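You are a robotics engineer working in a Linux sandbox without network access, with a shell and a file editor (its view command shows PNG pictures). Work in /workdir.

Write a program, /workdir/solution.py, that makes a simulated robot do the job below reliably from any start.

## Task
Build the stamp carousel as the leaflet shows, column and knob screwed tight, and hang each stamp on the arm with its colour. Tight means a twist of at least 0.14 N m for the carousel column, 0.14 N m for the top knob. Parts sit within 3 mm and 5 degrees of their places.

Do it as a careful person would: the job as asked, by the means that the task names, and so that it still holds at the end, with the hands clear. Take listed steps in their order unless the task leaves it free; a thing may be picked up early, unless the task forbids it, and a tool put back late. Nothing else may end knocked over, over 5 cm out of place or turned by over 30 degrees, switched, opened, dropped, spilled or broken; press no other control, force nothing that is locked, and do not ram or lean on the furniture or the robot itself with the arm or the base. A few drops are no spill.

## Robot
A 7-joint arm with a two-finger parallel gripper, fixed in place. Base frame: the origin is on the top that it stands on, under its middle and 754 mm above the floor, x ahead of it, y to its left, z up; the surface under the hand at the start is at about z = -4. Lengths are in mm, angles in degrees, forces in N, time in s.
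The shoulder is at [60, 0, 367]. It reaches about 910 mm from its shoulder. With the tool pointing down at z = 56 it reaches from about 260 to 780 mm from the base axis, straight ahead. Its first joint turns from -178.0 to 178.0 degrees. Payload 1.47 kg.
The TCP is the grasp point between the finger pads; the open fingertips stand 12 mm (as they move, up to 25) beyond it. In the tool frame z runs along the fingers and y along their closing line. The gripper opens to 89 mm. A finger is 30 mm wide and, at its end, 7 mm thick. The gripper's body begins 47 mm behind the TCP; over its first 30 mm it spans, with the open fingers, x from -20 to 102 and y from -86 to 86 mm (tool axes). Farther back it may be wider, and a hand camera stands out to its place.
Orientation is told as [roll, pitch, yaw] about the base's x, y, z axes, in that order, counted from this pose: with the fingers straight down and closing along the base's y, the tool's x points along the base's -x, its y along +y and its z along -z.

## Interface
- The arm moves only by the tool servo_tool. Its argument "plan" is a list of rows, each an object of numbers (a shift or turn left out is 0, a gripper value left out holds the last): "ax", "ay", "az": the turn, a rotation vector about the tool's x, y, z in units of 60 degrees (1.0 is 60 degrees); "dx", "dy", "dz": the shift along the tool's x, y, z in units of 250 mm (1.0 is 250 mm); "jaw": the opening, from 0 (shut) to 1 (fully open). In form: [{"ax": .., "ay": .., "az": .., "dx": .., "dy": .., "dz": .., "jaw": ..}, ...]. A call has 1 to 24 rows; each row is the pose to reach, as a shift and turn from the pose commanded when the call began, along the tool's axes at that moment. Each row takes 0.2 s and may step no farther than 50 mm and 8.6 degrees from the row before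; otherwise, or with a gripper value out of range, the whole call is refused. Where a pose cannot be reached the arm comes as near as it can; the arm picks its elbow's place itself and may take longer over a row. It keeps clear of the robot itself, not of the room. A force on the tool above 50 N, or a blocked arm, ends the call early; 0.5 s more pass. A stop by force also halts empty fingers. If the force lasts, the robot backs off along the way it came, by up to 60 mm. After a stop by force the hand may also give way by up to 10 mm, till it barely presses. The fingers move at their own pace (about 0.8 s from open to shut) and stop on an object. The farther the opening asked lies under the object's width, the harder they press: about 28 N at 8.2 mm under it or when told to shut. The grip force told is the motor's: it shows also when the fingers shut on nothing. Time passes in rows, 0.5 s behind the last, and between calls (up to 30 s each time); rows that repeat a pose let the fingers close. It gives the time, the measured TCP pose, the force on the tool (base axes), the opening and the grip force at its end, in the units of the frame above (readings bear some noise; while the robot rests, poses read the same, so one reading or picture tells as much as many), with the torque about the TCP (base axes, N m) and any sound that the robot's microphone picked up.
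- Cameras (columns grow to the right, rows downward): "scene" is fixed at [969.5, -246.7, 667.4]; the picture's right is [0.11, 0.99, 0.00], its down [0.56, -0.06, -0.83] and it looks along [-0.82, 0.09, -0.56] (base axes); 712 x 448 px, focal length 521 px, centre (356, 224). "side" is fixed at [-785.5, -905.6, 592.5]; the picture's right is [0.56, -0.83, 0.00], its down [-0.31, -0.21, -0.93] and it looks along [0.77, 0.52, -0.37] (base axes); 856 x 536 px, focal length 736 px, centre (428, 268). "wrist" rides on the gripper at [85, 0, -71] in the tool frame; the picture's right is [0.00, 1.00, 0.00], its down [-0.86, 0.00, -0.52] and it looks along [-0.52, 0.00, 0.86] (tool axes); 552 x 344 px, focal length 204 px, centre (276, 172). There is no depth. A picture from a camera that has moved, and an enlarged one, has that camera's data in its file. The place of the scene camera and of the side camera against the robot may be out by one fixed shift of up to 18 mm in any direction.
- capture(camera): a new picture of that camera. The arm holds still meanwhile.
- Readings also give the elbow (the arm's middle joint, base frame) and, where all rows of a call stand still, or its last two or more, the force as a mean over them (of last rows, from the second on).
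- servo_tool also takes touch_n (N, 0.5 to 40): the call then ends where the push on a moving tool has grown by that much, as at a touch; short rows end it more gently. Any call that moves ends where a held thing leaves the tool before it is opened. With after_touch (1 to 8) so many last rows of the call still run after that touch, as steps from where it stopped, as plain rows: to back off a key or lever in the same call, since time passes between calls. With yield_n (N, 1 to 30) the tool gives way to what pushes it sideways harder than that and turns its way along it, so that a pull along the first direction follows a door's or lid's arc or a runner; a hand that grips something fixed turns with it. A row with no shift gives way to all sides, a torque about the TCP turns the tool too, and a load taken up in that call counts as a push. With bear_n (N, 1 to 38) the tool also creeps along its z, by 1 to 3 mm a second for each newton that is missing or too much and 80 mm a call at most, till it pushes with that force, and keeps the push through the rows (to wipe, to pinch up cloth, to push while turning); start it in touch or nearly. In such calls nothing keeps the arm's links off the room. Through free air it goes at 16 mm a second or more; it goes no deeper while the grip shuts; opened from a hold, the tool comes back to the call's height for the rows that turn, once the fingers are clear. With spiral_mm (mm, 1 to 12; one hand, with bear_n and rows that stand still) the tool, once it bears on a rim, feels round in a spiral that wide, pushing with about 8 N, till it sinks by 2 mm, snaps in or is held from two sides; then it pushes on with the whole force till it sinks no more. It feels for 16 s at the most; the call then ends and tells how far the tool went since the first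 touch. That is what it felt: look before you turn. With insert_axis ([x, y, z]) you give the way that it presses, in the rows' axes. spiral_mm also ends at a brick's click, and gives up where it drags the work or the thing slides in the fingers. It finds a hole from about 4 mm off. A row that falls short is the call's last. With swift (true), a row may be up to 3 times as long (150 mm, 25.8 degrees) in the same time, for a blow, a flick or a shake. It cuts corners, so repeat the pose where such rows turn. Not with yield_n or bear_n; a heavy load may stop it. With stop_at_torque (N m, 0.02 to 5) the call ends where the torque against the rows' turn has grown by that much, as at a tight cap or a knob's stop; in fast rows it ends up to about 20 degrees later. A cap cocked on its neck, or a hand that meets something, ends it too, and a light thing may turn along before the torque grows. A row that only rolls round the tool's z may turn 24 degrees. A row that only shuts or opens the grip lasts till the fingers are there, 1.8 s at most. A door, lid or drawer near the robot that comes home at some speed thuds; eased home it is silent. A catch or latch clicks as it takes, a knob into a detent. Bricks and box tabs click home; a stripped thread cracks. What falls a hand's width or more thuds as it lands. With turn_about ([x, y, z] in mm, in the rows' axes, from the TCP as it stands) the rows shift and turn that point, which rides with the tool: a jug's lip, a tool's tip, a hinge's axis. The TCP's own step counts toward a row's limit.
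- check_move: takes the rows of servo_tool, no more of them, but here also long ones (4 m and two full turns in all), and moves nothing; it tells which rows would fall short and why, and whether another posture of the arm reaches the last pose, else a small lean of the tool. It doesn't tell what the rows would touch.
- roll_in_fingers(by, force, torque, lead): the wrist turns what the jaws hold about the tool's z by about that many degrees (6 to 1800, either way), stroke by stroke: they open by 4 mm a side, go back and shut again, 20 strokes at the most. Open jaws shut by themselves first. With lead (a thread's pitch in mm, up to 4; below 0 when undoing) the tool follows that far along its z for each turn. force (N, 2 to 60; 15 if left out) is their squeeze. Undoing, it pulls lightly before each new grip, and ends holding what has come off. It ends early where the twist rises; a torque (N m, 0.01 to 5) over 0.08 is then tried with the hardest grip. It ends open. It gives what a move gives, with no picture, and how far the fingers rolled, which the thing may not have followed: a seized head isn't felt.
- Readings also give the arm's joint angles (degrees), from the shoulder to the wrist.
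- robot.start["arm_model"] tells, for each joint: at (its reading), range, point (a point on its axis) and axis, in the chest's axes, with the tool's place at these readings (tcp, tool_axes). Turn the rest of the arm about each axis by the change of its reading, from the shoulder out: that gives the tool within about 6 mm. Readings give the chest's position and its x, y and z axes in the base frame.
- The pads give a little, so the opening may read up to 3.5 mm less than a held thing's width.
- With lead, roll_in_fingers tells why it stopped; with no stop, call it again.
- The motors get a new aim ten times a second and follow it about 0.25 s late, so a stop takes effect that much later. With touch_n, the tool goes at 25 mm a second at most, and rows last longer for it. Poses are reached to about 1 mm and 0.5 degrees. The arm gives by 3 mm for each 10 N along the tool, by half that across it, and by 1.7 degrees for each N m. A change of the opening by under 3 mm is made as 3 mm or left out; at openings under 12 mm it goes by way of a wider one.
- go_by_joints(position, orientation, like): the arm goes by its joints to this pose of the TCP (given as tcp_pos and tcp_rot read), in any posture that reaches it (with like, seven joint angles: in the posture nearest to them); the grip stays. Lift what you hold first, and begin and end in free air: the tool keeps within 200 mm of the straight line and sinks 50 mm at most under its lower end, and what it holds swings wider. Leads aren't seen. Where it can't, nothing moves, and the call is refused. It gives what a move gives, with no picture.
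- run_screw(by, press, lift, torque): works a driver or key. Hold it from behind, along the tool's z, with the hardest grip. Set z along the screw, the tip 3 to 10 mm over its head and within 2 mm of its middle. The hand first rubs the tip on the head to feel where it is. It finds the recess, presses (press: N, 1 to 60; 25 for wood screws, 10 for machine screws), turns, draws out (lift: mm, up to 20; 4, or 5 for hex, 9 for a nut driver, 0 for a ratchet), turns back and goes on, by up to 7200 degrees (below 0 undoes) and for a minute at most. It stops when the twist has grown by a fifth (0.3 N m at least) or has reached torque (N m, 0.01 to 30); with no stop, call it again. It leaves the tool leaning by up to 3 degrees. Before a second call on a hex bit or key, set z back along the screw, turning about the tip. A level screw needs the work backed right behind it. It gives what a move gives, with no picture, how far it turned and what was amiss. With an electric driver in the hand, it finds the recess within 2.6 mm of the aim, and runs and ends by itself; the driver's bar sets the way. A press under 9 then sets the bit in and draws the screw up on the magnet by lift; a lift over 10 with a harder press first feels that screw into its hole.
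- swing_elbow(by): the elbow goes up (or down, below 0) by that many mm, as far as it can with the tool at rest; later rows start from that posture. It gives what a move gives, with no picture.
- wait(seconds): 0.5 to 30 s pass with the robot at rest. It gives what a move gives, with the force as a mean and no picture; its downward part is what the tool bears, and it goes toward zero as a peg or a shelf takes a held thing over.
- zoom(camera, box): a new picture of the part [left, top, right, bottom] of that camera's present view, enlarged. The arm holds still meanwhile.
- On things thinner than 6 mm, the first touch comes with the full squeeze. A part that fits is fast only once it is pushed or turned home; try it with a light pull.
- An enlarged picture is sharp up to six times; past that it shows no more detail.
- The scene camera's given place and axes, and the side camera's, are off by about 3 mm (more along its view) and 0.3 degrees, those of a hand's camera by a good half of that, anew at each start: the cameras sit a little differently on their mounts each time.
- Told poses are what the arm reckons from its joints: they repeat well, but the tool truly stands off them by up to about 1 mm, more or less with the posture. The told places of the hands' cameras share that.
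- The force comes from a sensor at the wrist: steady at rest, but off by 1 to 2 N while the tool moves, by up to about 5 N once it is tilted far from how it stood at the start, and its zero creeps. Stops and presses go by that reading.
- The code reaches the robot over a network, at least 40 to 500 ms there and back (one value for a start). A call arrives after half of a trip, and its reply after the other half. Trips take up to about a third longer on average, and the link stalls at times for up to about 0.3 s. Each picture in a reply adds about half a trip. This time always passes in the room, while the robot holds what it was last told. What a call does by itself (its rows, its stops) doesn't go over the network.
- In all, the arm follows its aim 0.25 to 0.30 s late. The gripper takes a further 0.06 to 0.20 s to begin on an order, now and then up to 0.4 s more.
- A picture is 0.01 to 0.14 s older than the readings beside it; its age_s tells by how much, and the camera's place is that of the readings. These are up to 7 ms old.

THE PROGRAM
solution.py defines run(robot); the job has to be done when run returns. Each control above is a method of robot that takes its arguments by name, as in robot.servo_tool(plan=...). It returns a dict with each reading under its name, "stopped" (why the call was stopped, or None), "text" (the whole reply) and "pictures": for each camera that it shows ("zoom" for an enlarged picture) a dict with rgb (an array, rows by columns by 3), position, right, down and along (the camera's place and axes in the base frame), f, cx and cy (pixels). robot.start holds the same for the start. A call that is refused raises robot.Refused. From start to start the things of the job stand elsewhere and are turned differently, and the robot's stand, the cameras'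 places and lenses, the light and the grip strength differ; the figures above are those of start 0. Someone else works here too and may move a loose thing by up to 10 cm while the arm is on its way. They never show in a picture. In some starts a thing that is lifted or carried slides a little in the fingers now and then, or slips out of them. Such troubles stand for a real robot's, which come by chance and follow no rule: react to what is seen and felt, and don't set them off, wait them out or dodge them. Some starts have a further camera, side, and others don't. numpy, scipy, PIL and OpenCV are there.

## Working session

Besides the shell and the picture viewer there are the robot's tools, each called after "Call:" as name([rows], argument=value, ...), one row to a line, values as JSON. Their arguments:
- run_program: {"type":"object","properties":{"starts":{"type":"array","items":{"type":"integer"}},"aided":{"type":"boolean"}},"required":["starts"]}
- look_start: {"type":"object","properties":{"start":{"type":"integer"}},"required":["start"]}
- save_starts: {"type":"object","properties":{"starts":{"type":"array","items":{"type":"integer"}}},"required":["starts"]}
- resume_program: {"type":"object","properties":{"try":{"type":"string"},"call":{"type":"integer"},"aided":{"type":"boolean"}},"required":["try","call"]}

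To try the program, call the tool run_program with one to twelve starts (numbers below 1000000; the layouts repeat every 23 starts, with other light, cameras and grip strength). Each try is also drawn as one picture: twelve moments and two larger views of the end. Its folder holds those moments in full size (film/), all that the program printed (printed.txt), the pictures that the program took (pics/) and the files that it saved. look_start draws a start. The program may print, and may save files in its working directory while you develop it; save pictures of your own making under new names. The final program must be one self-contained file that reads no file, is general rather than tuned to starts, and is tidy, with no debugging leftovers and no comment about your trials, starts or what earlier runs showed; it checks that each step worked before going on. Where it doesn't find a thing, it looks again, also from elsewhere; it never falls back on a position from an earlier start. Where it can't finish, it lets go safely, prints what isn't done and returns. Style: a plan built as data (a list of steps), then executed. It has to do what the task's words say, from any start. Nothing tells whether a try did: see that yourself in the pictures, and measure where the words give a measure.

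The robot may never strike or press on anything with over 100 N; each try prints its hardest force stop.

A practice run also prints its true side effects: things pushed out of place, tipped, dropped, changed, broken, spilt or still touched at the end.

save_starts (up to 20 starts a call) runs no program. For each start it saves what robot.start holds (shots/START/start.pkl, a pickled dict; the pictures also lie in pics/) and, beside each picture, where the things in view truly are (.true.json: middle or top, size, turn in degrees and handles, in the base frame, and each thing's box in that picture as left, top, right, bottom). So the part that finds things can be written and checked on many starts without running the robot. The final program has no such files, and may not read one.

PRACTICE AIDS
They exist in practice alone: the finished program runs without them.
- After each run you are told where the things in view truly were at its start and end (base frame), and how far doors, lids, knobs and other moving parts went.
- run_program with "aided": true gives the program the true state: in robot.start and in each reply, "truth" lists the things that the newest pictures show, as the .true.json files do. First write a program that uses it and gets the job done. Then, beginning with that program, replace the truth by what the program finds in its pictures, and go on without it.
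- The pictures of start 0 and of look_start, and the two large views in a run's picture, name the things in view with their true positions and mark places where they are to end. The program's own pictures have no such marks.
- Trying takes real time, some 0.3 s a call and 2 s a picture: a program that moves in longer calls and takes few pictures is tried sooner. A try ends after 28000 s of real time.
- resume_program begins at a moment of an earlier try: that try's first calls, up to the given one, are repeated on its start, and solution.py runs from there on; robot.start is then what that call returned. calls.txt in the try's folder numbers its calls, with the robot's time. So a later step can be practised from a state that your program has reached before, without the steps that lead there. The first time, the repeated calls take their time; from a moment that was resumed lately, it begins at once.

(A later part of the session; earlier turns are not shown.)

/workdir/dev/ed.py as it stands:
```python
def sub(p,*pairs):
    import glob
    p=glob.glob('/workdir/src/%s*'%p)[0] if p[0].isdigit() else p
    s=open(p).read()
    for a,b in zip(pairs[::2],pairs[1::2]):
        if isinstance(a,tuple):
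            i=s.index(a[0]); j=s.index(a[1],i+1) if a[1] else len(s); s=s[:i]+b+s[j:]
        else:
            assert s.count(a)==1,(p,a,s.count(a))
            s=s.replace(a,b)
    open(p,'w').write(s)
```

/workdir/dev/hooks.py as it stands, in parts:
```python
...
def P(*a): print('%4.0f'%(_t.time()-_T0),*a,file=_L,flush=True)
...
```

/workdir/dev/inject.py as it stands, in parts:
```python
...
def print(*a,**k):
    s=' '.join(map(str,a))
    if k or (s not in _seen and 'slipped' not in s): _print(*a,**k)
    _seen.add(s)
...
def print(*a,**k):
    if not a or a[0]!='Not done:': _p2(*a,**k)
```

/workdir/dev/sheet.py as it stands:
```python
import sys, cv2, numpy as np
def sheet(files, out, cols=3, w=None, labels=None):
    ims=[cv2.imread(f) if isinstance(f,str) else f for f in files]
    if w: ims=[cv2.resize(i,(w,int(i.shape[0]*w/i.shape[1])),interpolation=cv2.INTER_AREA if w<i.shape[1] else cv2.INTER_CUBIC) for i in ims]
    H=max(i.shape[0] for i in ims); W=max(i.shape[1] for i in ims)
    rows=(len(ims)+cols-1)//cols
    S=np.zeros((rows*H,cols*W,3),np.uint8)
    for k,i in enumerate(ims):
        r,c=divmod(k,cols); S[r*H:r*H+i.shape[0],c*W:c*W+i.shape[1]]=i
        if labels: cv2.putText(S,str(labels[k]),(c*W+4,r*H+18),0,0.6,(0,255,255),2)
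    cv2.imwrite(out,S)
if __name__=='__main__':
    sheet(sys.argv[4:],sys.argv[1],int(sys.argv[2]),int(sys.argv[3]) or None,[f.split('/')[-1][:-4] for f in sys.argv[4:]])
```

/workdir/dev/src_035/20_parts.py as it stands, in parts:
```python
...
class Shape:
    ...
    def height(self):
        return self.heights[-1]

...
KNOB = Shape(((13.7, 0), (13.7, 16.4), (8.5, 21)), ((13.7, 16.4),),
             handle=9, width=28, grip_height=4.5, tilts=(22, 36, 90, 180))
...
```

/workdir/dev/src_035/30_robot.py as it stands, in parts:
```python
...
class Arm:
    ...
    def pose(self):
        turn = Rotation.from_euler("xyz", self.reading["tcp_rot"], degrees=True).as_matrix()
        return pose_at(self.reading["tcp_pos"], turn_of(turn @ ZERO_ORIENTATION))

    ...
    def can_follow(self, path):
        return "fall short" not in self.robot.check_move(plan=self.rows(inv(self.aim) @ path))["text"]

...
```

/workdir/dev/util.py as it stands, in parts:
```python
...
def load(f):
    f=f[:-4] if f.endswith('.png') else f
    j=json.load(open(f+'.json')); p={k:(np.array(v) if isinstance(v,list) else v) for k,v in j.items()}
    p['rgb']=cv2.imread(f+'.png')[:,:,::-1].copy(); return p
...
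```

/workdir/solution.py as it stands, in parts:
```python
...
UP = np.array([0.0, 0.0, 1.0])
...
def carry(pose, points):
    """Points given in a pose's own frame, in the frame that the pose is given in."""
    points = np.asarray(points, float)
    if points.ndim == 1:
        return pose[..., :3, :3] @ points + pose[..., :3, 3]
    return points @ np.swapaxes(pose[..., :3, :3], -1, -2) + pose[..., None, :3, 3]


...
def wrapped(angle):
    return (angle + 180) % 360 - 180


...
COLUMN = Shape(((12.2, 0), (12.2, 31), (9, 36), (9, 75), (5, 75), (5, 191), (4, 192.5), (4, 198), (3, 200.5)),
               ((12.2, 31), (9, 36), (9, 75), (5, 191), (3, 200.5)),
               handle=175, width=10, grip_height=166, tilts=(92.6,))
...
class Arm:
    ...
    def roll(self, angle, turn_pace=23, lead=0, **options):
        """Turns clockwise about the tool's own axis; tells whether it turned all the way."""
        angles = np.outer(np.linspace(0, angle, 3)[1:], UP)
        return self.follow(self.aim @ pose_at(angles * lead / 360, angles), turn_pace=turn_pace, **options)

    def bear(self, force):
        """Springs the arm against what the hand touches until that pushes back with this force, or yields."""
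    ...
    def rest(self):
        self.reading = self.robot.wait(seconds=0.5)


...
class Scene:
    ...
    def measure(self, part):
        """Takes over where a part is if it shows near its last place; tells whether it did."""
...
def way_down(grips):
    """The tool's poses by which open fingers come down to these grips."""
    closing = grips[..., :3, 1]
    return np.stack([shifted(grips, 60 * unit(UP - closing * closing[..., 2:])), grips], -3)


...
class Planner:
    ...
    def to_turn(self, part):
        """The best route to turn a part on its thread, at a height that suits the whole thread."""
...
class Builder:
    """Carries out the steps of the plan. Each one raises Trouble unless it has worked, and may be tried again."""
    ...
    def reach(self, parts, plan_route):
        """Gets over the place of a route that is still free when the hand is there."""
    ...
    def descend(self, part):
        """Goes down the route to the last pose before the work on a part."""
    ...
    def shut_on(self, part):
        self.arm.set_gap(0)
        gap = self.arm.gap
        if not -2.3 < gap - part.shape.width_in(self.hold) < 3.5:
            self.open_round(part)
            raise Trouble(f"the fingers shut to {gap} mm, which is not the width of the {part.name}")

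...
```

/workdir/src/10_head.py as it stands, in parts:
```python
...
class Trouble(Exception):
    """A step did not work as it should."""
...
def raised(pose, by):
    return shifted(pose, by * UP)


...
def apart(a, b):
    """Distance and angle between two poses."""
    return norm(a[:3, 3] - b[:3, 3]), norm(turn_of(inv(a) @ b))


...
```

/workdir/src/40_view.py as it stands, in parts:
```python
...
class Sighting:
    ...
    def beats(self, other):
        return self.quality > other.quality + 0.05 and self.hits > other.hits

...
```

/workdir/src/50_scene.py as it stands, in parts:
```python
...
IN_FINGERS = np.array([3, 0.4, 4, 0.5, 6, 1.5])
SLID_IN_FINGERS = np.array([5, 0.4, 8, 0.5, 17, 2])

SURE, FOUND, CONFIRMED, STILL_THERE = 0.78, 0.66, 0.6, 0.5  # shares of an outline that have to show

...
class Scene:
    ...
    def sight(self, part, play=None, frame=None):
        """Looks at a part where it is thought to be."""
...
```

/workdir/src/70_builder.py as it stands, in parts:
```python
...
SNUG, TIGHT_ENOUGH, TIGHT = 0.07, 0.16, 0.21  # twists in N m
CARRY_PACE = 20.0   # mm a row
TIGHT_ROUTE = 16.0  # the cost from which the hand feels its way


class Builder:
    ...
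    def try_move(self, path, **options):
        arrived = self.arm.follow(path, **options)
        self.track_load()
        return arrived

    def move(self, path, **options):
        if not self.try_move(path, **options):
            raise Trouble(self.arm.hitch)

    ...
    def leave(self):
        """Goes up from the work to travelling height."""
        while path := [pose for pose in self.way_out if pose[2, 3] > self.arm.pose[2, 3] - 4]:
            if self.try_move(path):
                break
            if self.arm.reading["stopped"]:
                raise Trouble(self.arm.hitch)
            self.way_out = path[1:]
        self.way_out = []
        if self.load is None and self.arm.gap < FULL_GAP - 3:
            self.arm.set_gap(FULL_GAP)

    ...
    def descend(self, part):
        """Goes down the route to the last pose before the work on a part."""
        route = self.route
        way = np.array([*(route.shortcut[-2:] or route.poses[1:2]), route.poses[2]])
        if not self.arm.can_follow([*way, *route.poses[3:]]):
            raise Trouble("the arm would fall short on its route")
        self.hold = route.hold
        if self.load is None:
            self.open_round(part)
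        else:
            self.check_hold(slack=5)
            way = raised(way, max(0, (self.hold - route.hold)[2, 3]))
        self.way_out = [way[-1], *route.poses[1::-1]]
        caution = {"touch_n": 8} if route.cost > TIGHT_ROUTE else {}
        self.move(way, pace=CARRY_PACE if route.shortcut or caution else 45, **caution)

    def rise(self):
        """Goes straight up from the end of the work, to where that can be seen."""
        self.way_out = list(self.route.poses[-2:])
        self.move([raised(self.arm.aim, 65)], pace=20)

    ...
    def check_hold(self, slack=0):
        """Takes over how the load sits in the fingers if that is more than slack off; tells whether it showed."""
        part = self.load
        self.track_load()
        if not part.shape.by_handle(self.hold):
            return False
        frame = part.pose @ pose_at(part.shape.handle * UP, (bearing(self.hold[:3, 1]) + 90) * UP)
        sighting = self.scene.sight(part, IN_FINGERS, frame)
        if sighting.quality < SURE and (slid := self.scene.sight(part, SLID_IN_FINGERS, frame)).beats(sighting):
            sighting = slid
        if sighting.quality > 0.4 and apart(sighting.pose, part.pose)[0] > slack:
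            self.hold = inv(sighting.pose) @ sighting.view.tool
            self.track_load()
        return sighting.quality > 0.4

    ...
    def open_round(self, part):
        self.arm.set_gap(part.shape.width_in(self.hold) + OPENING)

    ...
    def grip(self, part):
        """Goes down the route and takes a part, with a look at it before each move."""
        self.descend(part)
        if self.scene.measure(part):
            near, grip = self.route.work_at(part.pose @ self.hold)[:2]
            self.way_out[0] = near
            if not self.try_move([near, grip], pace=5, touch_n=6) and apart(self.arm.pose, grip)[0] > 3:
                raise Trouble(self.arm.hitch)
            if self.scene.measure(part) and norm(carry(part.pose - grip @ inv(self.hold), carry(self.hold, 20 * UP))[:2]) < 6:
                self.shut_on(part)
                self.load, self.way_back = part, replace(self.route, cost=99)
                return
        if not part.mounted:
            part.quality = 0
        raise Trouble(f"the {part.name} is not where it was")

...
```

```bash
cd /workdir/dev; cat > q4.py <<'E'
from v import *
import re
O=pickle.load(open('/workdir/runs/037_start209/probe.pkl','rb'))
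def kind(t): return 'ok' if 'fall short' not in t else ('body' if 'body' in t else 'other')+('+' if 'another posture of the arm reaches' in t else '-')
import collections
for gap in (89,42):
  for lo in range(0,45,9): print(gap,lo,dict(collections.Counter(kind(t) for g,_,c,t in O if g==gap and lo<=c<lo+9)))
print({re.sub(r'[\d.]+','N',t)[:230] for *_,t in O if kind(t)=='body-'})
E
python q4.py
```

```text
89 0 {'ok': 30, 'body+': 2, 'other-': 2, 'body-': 13}
89 9 {'ok': 29, 'body-': 3, 'other+': 1, 'body+': 1}
89 18 {'ok': 23}
89 27 {'ok': 14, 'other+': 1, 'body+': 1}
89 36 {'ok': 10}
42 0 {'ok': 45, 'body+': 3, 'other-': 2}
42 9 {'body+': 1, 'ok': 33}
42 18 {'body+': 2, 'ok': 22}
42 27 {'ok': 12}
42 36 {'ok': 9, 'body+': 1}
{"would fall short: row N (row N: the arm would meet the robot's body; short by N mm and N degrees; no clear posture reaches the last pose from here; it does with the tool turned by [-N, -N, N] degrees about the base axes)", "would fall short: row N, N (row N: the arm would meet the robot's body; short by N mm and N degrees; no clear posture reaches the last pose from here; it does with the tool turned by [-N, N, N] degrees about the base axes)", "would fall short: row N (row N: the arm would meet the robot's body; short by N mm and N degrees; no clear posture reaches the last pose from here; it does with the tool turned by [-N, N, -N] degrees about the base axes)", "would fall short: row N (row N: the arm would meet the robot's body; short by N mm and N degrees; no clear posture reaches the last pose from here; it does with the tool turned by [-N, N, N] degrees about the base axes)", "would fall short: row N (row N: the arm would meet the robot's body; short by N mm and N degrees; no clear posture reaches the last pose from here; it does with the tool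 turned by [-N, -N, -N] degrees about the base axes)"}
```

```bash
cd /workdir; grep -h "HOLD  *knob" runs/0{28,29,30,31}_*/log.txt | sed -E 's/.*knob \[(.*)\] turn \[ *[^ ]+ +([^ ]+).* q ([0-9.]+).*/\2 \3;/' | tr '\n' ' '; echo; for r in 202 204 205 208; do ./ll 036_start$r "STEP screw on knob" 400 110 | grep -E "HOLD|PULL|TROUBLE" | head -9| sed 's/TROUBLE.*/T/; s/knob //' | tr '\n' ';' | cut -c1-420; echo; done
```

```text
0.39 0.85; -0.13 0.84; 0.21 0.79; 0.15 0.75; 0.8 0.77; 0.63 0.87; 2.47 0.76; -3.05 0.67; -2.32 0.71; 0.19 0.80; -3.53 0.72; -0.3 0.68; -0.14 0.83; 0.2 0.85; 0.42 0.77; -0.03 0.82; 0.1 0.83; 0.36 0.77; -1.88 0.97; 0.87 0.56; 
HOLD [7.31 -0.22 -4.46] turn [-0.3 -41.85 -1.04] q 0.79 ;T;HOLD [0.53 -0.12 -0.43] turn [0.09 -0.53 -0.01] q 0.89 ;PULL 0.0 height 16.75738629317661;T;HOLD 5 [-2.6 0.12 0.03] turn [0.05 -17.65 0.05] q 0.88 ;HOLD [0.79 -0.15 -0.55] turn [0.1 0.53 -0.03] q 0.93 ;T;HOLD [-0.32 -0.01 0.87] turn [0.17 -0.69 0. ] q 0.79 ;

HOLD 5 [6.84 0.05 -5.96] turn [0.47 -42.18 0.87] q 0.88 ;HOLD [-0.1 -0.18 0.29] turn [0.06 0.85 -0.01] q 0.96 ;T;HOLD [0.35 0.03 -0.26] turn [0. 0.3 0.06] q 0.83 ;PULL 0.8699999999999999 height 17.297453758030855;T;HOLD [0.18 0.15 -0.41] turn [-0.03 0.15 -0.01] q 0.75 ;PULL -0.26 height 18.311037367698844;T;

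HOLD 5 [7.3 0.16 -5.47] turn [-0.25 -36.53 -0.58] q 0.98 ;HOLD [-0.25 0.36 0.44] turn [-0.02 -0.07 0.01] q 0.88 ;T;HOLD [0.8 0.02 -0.38] turn [-0.04 1.61 -0.1 ] q 0.74 ;PULL -0.09 height 17.338292659033982;T;HOLD [0.47 -0.28 -0.74] turn [0.07 -0.9 0.01] q 0.92 ;PULL 0.66 height 19.306111206174393;T;

HOLD [6.41 -0.11 -4.26] turn [0.08 -26.04 0.15] q 0.83 ;T;HOLD [0.25 -0.08 -0.61] turn [0.09 2.49 0.04] q 0.76 ;PULL -0.48 height 16.52189582588568;T;HOLD [2.11 -0.44 -2.33] turn [-0.01 -1.52 -0.02] q 0.94 ;PULL 0.3699999999999999 height 17.656113271874574;T;HOLD [7.83 -0.09 -7. ] turn [-0.04 -26.33 -0.35] q 0.96 ;
```

```bash
cd /workdir/dev; python show.py 036_start200 417 418 428
```

```text
(no output)
```

View /workdir/dev/a.png

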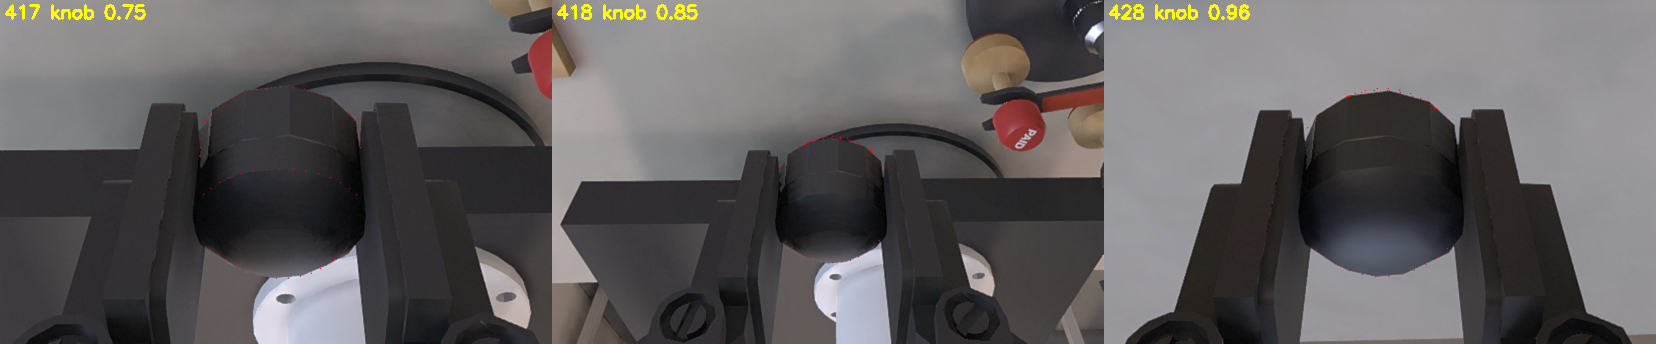

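```bash
cd /workdir/dev; python - <<'E'
from ed import sub
sub('50',"SLID_IN_FINGERS = np.array([5, 0.4, 8, 0.5, 17, 2])\n","""SLID_IN_FINGERS = np.array([5, 0.4, 8, 0.5, 17, 2])
KNOB_IN_FINGERS = np.array([3, 0.4, 4, 0.5, 3, 1.5])  # its outline is too round to tell a larger turn
""")
sub('70',"TIGHT_ROUTE = 16.0  # the cost from which the hand feels its way\n","TIGHT_ROUTE = 16.0  # the cost from which the hand feels its way\nBY_FEEL = {\"touch_n\": 8}\n",
('''        """Goes up from the work to travelling height."""''',"        if self.load is None and self.arm.gap <"),
'''        """Goes up from the work to travelling height, by feel where the arm cannot keep to the way."""
        path, caution = self.way_out, {}
        while path := [pose for pose in path if pose[2, 3] > self.arm.pose[2, 3] - 4]:
            start = self.arm.aim
            if self.try_move(path, **caution):
                break
            if stop := self.arm.reading["stopped"]:
                self.try_move([start] if caution else [])
                raise Trouble(stop)
            path, caution = path[1:], BY_FEEL
        self.way_out = []
''',
('''        if not self.arm.can_follow([*way''',"    def rise("),
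'''        self.hold = route.hold
        if self.load is None:
            self.open_round(part)
        else:
            self.check_hold(slack=5)
            way = raised(way, max(0, (self.hold - route.hold)[2, 3]))
        if not self.arm.can_follow([*way, *route.poses[3:]]):
            raise Trouble("the arm would fall short on its route")
        self.way_out = [way[-1], *route.poses[1::-1]]
        caution = BY_FEEL if route.cost > TIGHT_ROUTE else {}
        self.move(way, pace=CARRY_PACE if route.shortcut or caution else 45, **caution)

''',
('''        sighting = self.scene.sight(part, IN_FINGERS, frame)''',"        if sighting.quality > 0.4 and"),
'''        sighting = self.scene.sight(part, KNOB_IN_FINGERS if part.shape is KNOB else IN_FINGERS, frame)
        if sighting.quality < SURE and part.shape is not KNOB:
            slid = self.scene.sight(part, SLID_IN_FINGERS, frame)
            sighting = slid if slid.beats(sighting) else sighting
''',
'''            self.way_out[0] = near
''','''            if apart(near, self.arm.aim)[1] > 20:
                raise Trouble(f"the {part.name} lies otherwise than it seemed")
            self.way_out[0] = near
''')
E
cd ..; grep -h "HOLD 5" runs/036_*/log.txt | grep -v knob; grep -h "HOLD" runs/036_*/log.txt | grep -v knob | sed -E 's/.*HOLD +(.*) \[(.*)\] turn \[ *[^ ]+ +([^ ]+).* q ([0-9.]+).*/\4 \1 \3/' | sort -n | head -5 | tr '\n' ';'; ./st 036; grep -h "^ *[0-9]* HUNG" runs/036_start203/log.txt | head -2; grep -l heard runs/036_*/log.txt
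```

```text
 867 HOLD 5 spacer [-2.63  0.04  4.3 ] turn [0.34 0.58 0.39] q 0.90 
0.64 spacer -0.35;0.67 spacer 0.55;0.67 spacer 0.81;0.70 spacer -2.21;0.71 spacer 0.81;036_start200 col0.78 =0.78 T0.31 l45>45 l-45>-45 feel feel cpu184 
036_start201 T0.23 feel spa0.78 =0.78 feel feel T0.24 ora0.77 =0.78 LAG 1.1 cpu152 
036_start202 T0.22 feel l45>45 l-45>-46 feel T0.19 LAG 2.3 cpu194 
036_start203 T0.21 feel feel feel T0.21 LAG -1.4 cpu127 
036_start204 col0.75 =0.78 blu0.78 =0.78 T0.21 feel feel T0.21 LAG 2.7 cpu174 
036_start205 T0.31 feel feel feel T0.21 LAG 1.0 cpu192 
036_start206 foo0.75 =0.78 col0.77 =0.78 T0.31 feel feel feel T0.22 LAG 2.8 cpu204 
036_start207 spa0.76 =0.78 T0.3 feel feel T0.21 LAG -6.3 s-6>-6 LAG -0.2 cpu140 
036_start208 T0.22 feel feel T0.22 LAG 1.8 cpu183 
036_start209 col0.74 =0.78 T0.22 feel feel feel cpu207 
036_start210 T0.24 feel feel feel T0.24 LAG -0.0 cpu163 
036_start211 col0.68 =0.78 T0.22 feel feel T0.21 LAG 1.1 cpu173 
 453 HUNG yellow stamp [ 3.42  0.43 -2.98] [-172.1 -172.1]
 471 HUNG yellow stamp [ 0.03  0.05 -2.98] [-172.9 -172.9]
runs/036_start200/log.txt
runs/036_start201/log.txt
```

```bash
cd /workdir; grep -h TWIST runs/036_*/log.txt | sed -E 's/.*TWIST //; s/ +/ /g; s/0\././g' | tr '\n' ' '; grep -h crack runs/*/log.txt | head -2; grep -h TWIST runs/0[23]*/log.txt | sed -E 's/.* ([0-9.]+) *\]/\1/' | sort -n | tail -3; ./tb 036_start208 14 6 1 110
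```

```text
[. .02 .31] [. .19 .23] [. .2 .17 .16 .05 .24] [. .22] [. .09 .2 .19] [. .21] [. .19 .15 .12 .12 .21] [. .21] [. .21] [. .12 .19 .31] [. .07 .21] [ . .16 -.02 .31] [. .18 .22] [ . -.15 .3 ] [. .14 .19 .21] [. .2 .22] [. .2 .22] [. .22] [. .11 .24] [. .18 .2 .11 .03 .24] [. .22] [. .21] 0.31
0.31
0.32
#332 go_by t 511.5 [250.7,-325.7,391.7] F [1.0,0.0,0.7] gap 88.9 [-50,-22,-8,128,-4,71,-16] 
#333 go_by t 513.3 [182.3,-363.2,348.2] F [0.6,-0.3,0.8] gap 88.9 [-94,-19,21,131,7,66,34] 
fit #334 small wheel q 0.94 [183.2 -363. -2.9] tilt 0.0 yaw -111.9 
fit #335 Sstamp q 0.96 [107.8 -469.3 -3.5] tilt 0.1 yaw 0.0 
fit #336 Sstamp q 0.92 [167. -461.1 -4.3] tilt 0.2 yaw -0.0 
#338 [182.1,-363.0,348.3] F [0.7,-0.32,0.87] gap 38.2 [-94,-19,21,131,7,66,34] 
#339 [181.5,-363.4,92.3] F [0.5,-0.3,1.0] gap 38.2 [-93,15,19,146,-15,20,52] 
fit #340 small wheel q 0.96 [182.9 -361.8 -3.2] tilt 0.1 yaw -112.0 
#341 [183.3,-361.3,29.4] F [0.6,-0.1,1.0] gap 38.2 [-84,28,8,144,-24,10,59] {'touch_n': 6} 
fit #342 small wheel q 0.89 [182.5 -361.9 -2.9] tilt 0.1 yaw -112.0 
#343 [183.3,-361.4,29.6] F [0.61,-0.18,1.05] gap 22.6 [-84,28,8,144,-24,10,59] 
#344 [182.7,-361.4,53.9] F [0.8,-0.3,0.5] gap 22.6 [-87,23,12,145,-20,14,56] 
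carry cost 8.3 h 129
#346 [182.9,-360.8,106.0] F [0.8,-0.4,0.8] gap 0.0 [-92,12,19,147,-11,22,49] STOP row 3: the held thing left t
TROUBLE the small wheel slipped out of the fingers
STEP slide on small wheel
#347 [182.8,-363.1,347.5] F [0.9,-0.2,0.7] gap 0.0 [-93,-18,20,131,6,67,35] 
#348 [182.8,-363.4,347.7] F [0.83,-0.29,1.0] gap 88.9 [-93,-18,20,131,6,67,35] 
#349 go_by t 532.6 [183.2,-360.5,440.7] F [0.7,-0.3,0.7] gap 88.9 [-98,-38,20,136,17,61,-14] 
examine small wheel [185. -365. -0.] 20
fit #352 small wheel q 0.93 [183.7 -365.2 -1.9] tilt 0.2 yaw 68.2 
```

```bash
cd /workdir; grep -h -A1 TWIST runs/036_*/log.txt | grep servo | sed -E 's/.*Tz ([-0-9.]+).*/\1/' | tr '\n' ' '; grep -B14 -A2 -m1 TWIST runs/036_start207/log.txt | sed -E 's/^ *[0-9]+ //; s/ t [0-9.]+//; s/, /,/g' | cut -c1-120
```

```text
0.05 0.21 0.13 0.15 0.14 0.15 0.11 0.2 0.14 0.18 0.16 0.2 0.08 0.26 0.21 0.15 0.15 -0.05 0.2 0.25 0.18 0.14   #141 servo [223.9,-160.7,177.4] F [-0.12,-0.08,0.28] Tz 0.0 gap 9.6 [8,-63,-65,170,-61,68,-16]   
  #142 servo [224.0,-160.5,177.0] F [0.0,-0.4,0.4] Tz -0.08 gap 10.0 [-3,-49,-54,172,-49,54,67] {'stop_at_torque': 0.07}
  #143 servo [224.0,-160.5,177.0] F [-0.22,-0.29,0.22] Tz 0.0 gap 24.0 [-3,-49,-54,172,-49,54,67]   
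  #144 servo [223.8,-160.9,177.4] F [-0.4,0.0,0.2] Tz 0.0 gap 24.0 [8,-64,-65,170,-61,68,-17]   
  #145 servo [223.8,-160.6,176.9] F [-0.1,-0.1,0.0] Tz 0.0 gap 24.0 [8,-63,-65,170,-61,68,-16]   
  #146 wait [223.8,-160.7,177.0] F [-0.22,-0.27,0.15] Tz 0.0 gap 24.0 [8,-63,-65,170,-61,68,-16]   
  #147 servo [224.3,-160.8,170.4] F [-0.5,-0.2,0.9] Tz 0.01 gap 24.0 [8,-62,-67,170,-62,66,-16] {'touch_n': 3} STOP stop
  #148 servo [224.5,-161.2,170.3] F [-1.5,1.5,8.9] Tz 0.04 gap 24.0 [8,-62,-67,171,-63,66,-16]   
  #149 servo [224.3,-161.1,170.3] F [-2.33,1.76,9.57] Tz -0.08 gap 10.0 [9,-62,-67,170,-62,66,-16]   
  #150 servo [223.7,-161.8,170.4] F [-2.9,0.2,13.8] Tz 0.07 gap 10.0 [9,-62,-67,170,-62,66,-16]   
  #151 servo [224.2,-161.9,170.3] F [-1.9,-1.2,13.2] Tz 0.05 gap 10.0 [9,-62,-67,170,-62,66,-16]   
  #152 servo [224.8,-162.2,170.3] F [-0.8,-3.0,9.5] Tz -0.15 gap 10.0 [7,-59,-66,170,-61,63,-4]   
  #153 servo [224.7,-162.7,170.3] F [-0.5,0.3,19.0] Tz -0.01 gap 10.0 [7,-59,-66,170,-61,63,-4]   
  #154 servo [225.4,-162.8,170.3] F [-2.6,0.6,19.0] Tz 0.3 gap 10.0 [6,-57,-64,171,-59,61,15]   
TWIST [ 0.   -0.15  0.3 ]
  #155 servo [225.4,-162.8,170.3] F [-1.2,-0.6,0.4] Tz 0.26 gap 10.0 [6,-57,-64,171,-59,61,15]   
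  #156 servo [225.6,-162.8,170.4] F [-0.67,-0.27,0.65] Tz 0.01 gap 24.0 [6,-56,-64,170,-59,61,16]   
```

```bash
cd /workdir; grep -B16 -m1 TWIST runs/036_start206/log.txt | sed -E 's/^ *[0-9]+ //; s/ t [0-9.]+//; s/, /,/g; s/servo //' | cut -c1-100
```

```text
  #152 [259.3,-29.2,173.2] F [-0.2,0.7,0.1] Tz 0.0 gap 24.1 [35,-67,-60,176,-59,69,-134]   
  #153 [259.5,-28.8,173.2] F [0.22,1.39,0.17] Tz 0.01 gap 10.1 [35,-66,-60,176,-59,68,-133]   
  #154 [258.4,-29.3,172.7] F [-0.4,1.5,0.2] Tz -0.02 gap 10.1 [23,-54,-46,178,-45,56,-48] {'stop_at_
  #155 [258.4,-29.3,172.7] F [-0.33,0.84,0.09] Tz 0.01 gap 24.1 [23,-54,-46,178,-45,56,-48]   
  #156 [258.2,-29.2,172.6] F [-0.3,0.6,0.3] Tz 0.0 gap 24.1 [35,-66,-60,176,-58,68,-134]   
  #157 [259.3,-27.9,172.9] F [-0.2,0.5,0.0] Tz 0.0 gap 24.1 [35,-66,-60,176,-58,68,-134]   
  #158 wait [259.3,-27.9,172.9] F [-0.25,0.54,0.11] Tz 0.0 gap 24.1 [35,-66,-60,176,-58,68,-134]   
  #159 [259.8,-28.3,166.7] F [-0.5,0.7,0.5] Tz 0.01 gap 24.1 [36,-64,-62,176,-60,66,-133] {'touch_n'
  #160 [260.2,-28.6,166.6] F [-1.0,2.1,8.5] Tz 0.04 gap 24.1 [35,-64,-62,176,-60,66,-133]   
  #161 [260.3,-28.7,166.7] F [-0.87,1.94,8.71] Tz 0.0 gap 10.1 [35,-64,-61,176,-60,66,-133]   
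  #162 [260.4,-28.6,166.7] F [-4.4,1.0,15.7] Tz 0.01 gap 10.1 [35,-64,-61,176,-60,66,-133]   
  #163 [260.3,-28.7,166.7] F [-1.5,1.1,14.2] Tz 0.01 gap 10.1 [35,-64,-61,176,-60,66,-133]   
  #164 [260.0,-29.1,166.6] F [1.5,2.3,9.9] Tz 0.16 gap 10.1 [34,-62,-60,177,-59,64,-121]   
  #165 [260.2,-29.1,166.6] F [-2.4,1.8,17.2] Tz 0.02 gap 10.1 [34,-62,-60,177,-59,64,-121]   
  #166 [260.3,-28.9,166.6] F [-5.1,1.4,20.5] Tz -0.02 gap 10.1 [33,-61,-59,177,-58,63,-116]   
  #167 [260.3,-29.4,166.4] F [-3.2,0.7,17.5] Tz 0.31 gap 10.1 [32,-60,-57,177,-57,62,-103]   
TWIST [ 0.    0.16 -0.02  0.31]
```

```bash
cd /workdir; python -c "
import pickle
for k in (12,13):
  S=pickle.load(open('runs/035_start159/s%d.pkl'%k,'rb'));print([t for t in S['rest'][7].get('truth',[]) if 'knob' in str(t) or 'column' in str(t)])
for r in (202,210): print(pickle.load(open('runs/036_start%d/s12.pkl'%r,'rb'))['n'])
print(pickle.load(open('runs/036_start203/s3.pkl','rb'))['n'])
" | cut -c1-700
```

```text
[{'name': 'carousel column', 'centre': [210.0, -217.0, 119.0], 'size': [25.0, 25.0, 200.0], 'yaw': 41.0, 'tilt': 0, 'foot_top_z': [19.0, 219.0]}, {'name': 'top knob', 'centre': [210.0, -217.0, 222.0], 'size': [28.0, 28.0, 21.0], 'yaw': -136.0, 'tilt': 0, 'foot_top_z': [212.0, 233.0]}]
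[{'name': 'carousel column', 'centre': [210.0, -217.0, 119.0], 'size': [25.0, 25.0, 200.0], 'yaw': 41.0, 'tilt': 0, 'foot_top_z': [19.0, 219.0]}, {'name': 'top knob', 'centre': [210.0, -217.0, 222.0], 'size': [28.0, 28.0, 21.0], 'yaw': -136.0, 'tilt': 0, 'foot_top_z': [212.0, 233.0]}]
578
514
152
```

```bash
cd /workdir; cat > dev/proof.py <<'E'

def _yaws(b):
    b.arm.robot.capture(camera='scene'); T={t['name']:t['yaw'] for t in _S['truth'] if 'yaw' in t}
    return np.array([T.get(k,0) for k in ('carousel foot','carousel column','top knob')])
def _proof(b,name):
    part=b.scene.parts['knob' if b.scene.parts['knob'].mounted else 'column']; y0=_yaws(b)
    b.reach([b.scene.foot], lambda: b.planner.to_turn(part)); b.descend(part); b.scene.measure(part)
    start=b.route.poses[3].copy(); start[:2,3]=carry(part.pose,part.shape.height*UP)[:2]
    b.move(way_down(start),pace=5,touch_n=8); b.arm.rest(); f0,t0=b.arm.force,b.arm.twist
    if part.shape is COLUMN: b.try_move([raised(start,-14)],pace=.7,touch_n=3); b.arm.bear(f0+10*UP)
    b.shut_on(part); out=[]; g=b.arm.pose
    for k in range(11):
        if (b.arm.force-f0)[2]<18 and apart(g,b.arm.pose)[0]<2.5: b.arm.bear(f0+24*UP)
        b.arm.roll(2.5,3); d=wrapped(_yaws(b)-y0); out.append('%.2f:%d/%d/%d'%(b.arm.twist-t0,d[0],*np.diff(d)))
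    print(part.name,'twist:foot/col/knob',*out); b.open_round(part); b.move([raised(b.arm.aim,95)],pace=20)
Builder.slide_on=Builder.hang=_proof
E
./mk 036_start202/s12.pkl 13; cat dev/proof.py >> solution.py; python -c "
import pickle
print(pickle.load(open('runs/036_start206/s3.pkl','rb'))['n'])"
```

```text
173
```

Call:
resume_program(try="036_start202", call=578, aided=true)

```text
start 202: the program ran to its end; ended at 1007 s after 42 calls; force stops 0; side effects: none; picture: runs/038_start202/film.png
truly, at the start (base frame, mm): carousel foot middle [261.0, -84.0, 14.0], turned -86.0 degrees; spacer tube middle [202.0, 292.0, 48.0], turned -86.0 degrees; round stamp middle [78.0, -401.0, 33.0], turned 97.0 degrees; round stamp middle [195.0, -234.0, 33.0], turned -86.0 degrees; round stamp middle [134.0, -297.0, 33.0], turned -23.0 degrees; round stamp middle [417.0, -353.0, 33.0], turned -177.0 degrees; large wheel middle [229.0, 135.0, 11.0], turned -55.0 degrees; round stamp middle [278.0, -263.0, 33.0], turned -90.0 degrees; round stamp middle [219.0, -302.0, 33.0], turned 28.0 degrees; round stamp middle [320.0, -477.0, 33.0], turned -66.0 degrees; round stamp middle [137.0, -459.0, 33.0], turned 107.0 degrees; small wheel middle [403.0, -242.0, 11.0], turned -20.0 degrees; carousel column middle [142.0, 287.0, 112.0], turned -86.0 degrees; top knob middle [218.0, 341.0, 10.0], turned -151.0 degrees
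truly, at the end (base frame, mm): carousel foot middle [262.0, -88.0, 14.0], turned -92.0 degrees; spacer tube middle [262.0, -88.0, 153.0], turned 125.0 degrees; round stamp middle [326.0, -80.0, 86.0], turned 34.0 degrees; round stamp middle [255.0, -24.0, 86.0], turned -10.0 degrees; round stamp middle [199.0, -95.0, 86.0], turned -83.0 degrees; round stamp middle [270.0, -151.0, 86.0], turned -49.0 degrees; large wheel middle [263.0, -88.0, 106.0], turned 7.0 degrees; round stamp middle [278.0, -263.0, 33.0], turned -90.0 degrees; round stamp middle [219.0, -302.0, 33.0], turned 28.0 degrees; round stamp middle [320.0, -477.0, 33.0], turned -66.0 degrees; round stamp middle [137.0, -459.0, 33.0], turned 107.0 degrees; small wheel middle [262.0, -88.0, 200.0], turned 6.0 degrees; carousel column middle [262.0, -88.0, 120.0], turned 74.0 degrees; top knob middle [262.0, -88.0, 223.0], turned -134.0 degrees; leaflet middle [455.0, 206.0, 132.0], turned -80.0 degrees
truly, parts that move: neighbouring cable flap turns from 0 (shut) to 105 (open) degrees: 97.7 at the start, 97.7 to 97.7 on the way, 97.7 at the end
knob twist:foot/col/knob 0.21:0/0/0 0.17:0/0/0 0.13:0/0/0 0.20:0/-1/-1 0.21:0/-2/-2 0.09:0/-3/-3 0.24:0/-4/-4 0.22:0/-5/-5 0.24:0/-5/-7 0.23:0/-7/-7 0.30:0/-8/-8
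```

```bash
cd /workdir; ./mk 036_start206/s3.pkl 4; cat dev/proof.py >> solution.py
```

```text
(no output)
```

Call:
resume_program(try="036_start206", call=173, aided=true)

```text
start 206: the program ran to its end; ended at 291 s after 41 calls; force stops 0; side effects: none; picture: runs/039_start206/film.png
truly, at the start (base frame, mm): carousel foot middle [259.0, -29.0, 7.0], turned -95.0 degrees; spacer tube middle [292.0, 320.0, 41.0], turned -95.0 degrees; round stamp middle [-9.0, -168.0, 26.0], turned -91.0 degrees; round stamp middle [351.0, -148.0, 26.0], turned 87.0 degrees; round stamp middle [260.0, -518.0, 26.0], turned 131.0 degrees; round stamp middle [189.0, -145.0, 26.0], turned -85.0 degrees; large wheel middle [267.0, 162.0, 4.0], turned -70.0 degrees; round stamp middle [126.0, -204.0, 26.0], turned -79.0 degrees; round stamp middle [141.0, -322.0, 26.0], turned 102.0 degrees; round stamp middle [145.0, -456.0, 26.0], turned 39.0 degrees; round stamp middle [328.0, -468.0, 26.0], turned 22.0 degrees; small wheel middle [331.0, -317.0, 4.0], turned -30.0 degrees; carousel column middle [232.0, 326.0, 105.0], turned -95.0 degrees; top knob middle [286.0, 380.0, 3.0], turned -168.0 degrees; neighbouring cable flap middle [527.0, -293.0, 32.0], turned to 88.3 degrees (shut 0.0, open 105.0)
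truly, at the end (base frame, mm): carousel foot middle [262.0, -32.0, 7.0], turned -96.0 degrees; spacer tube middle [292.0, 320.0, 41.0], turned -95.0 degrees; round stamp middle [-9.0, -168.0, 26.0], turned -91.0 degrees; round stamp middle [351.0, -148.0, 26.0], turned 87.0 degrees; round stamp middle [260.0, -518.0, 26.0], turned 131.0 degrees; round stamp middle [189.0, -145.0, 26.0], turned -85.0 degrees; large wheel middle [267.0, 162.0, 4.0], turned -70.0 degrees; round stamp middle [126.0, -204.0, 26.0], turned -79.0 degrees; round stamp middle [141.0, -322.0, 26.0], turned 102.0 degrees; round stamp middle [145.0, -456.0, 26.0], turned 39.0 degrees; round stamp middle [328.0, -468.0, 26.0], turned 22.0 degrees; small wheel middle [331.0, -317.0, 4.0], turned -30.0 degrees; carousel column middle [262.0, -32.0, 113.0], turned 115.0 degrees; top knob middle [286.0, 380.0, 3.0], turned -168.0 degrees; leaflet middle [509.0, 212.0, 125.0], turned -92.0 degrees; peg board middle [292.0, 320.0, 8.0], turned -95.0 degrees
truly, parts that move: neighbouring cable flap turns from 0 (shut) to 105 (open) degrees: 88.3 at the start, 88.3 to 88.3 on the way, 88.3 at the end
column twist:foot/col/knob 0.10:1/1/-2 0.13:1/0/-1 0.40:0/1/-1 -0.23:0/0/0 -0.24:0/0/0 0.37:0/0/0 -0.18:0/0/0 0.25:0/0/0 -0.11:0/0/0 -0.21:0/1/-1 -0.25:0/0/0
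```

```bash
cd /workdir/dev; grep -c heard ../runs/03[89]*/log.txt; python - <<'E'
from ed import sub
sub('70',"SNUG, TIGHT_ENOUGH, TIGHT = 0.07, 0.16, 0.21","SNUG, TIGHT_ENOUGH, TIGHT = 0.07, 0.155, 0.18",
'''        """Twists a snug part while bearing down on it, so that the foot stays put; gives the twist reached."""
''','''        """Twists a snug part while bearing down on it, so that the foot stays put.

        Single readings swing widely, so it gives the twist that three of them have reached.
        """
''',
"self.arm.force, self.arm.twist, [0]\n","self.arm.force, self.arm.twist, [0, 0]\n",
("            self.arm.roll(3 + 50","        P('TWIST'"),'''            self.arm.roll(3 + 50 * np.clip(TIGHT - max(twists[-2:]), 0, TIGHT), 3)
            twists.append(self.arm.twist - idle_twist)
            loose = len(twists) > 4 and max(twists) < SNUG
            if loose or sorted(twists)[-3] >= TIGHT:
                break
''',"        return max(twists)\n","        return sorted(twists)[-3]\n")
E
cd ..; ./mk; awk 'length>120' src/*.py | grep -v '#DEV' | wc -l
```

```text
../runs/038_start202/log.txt:0
../runs/039_start206/log.txt:0
8
```

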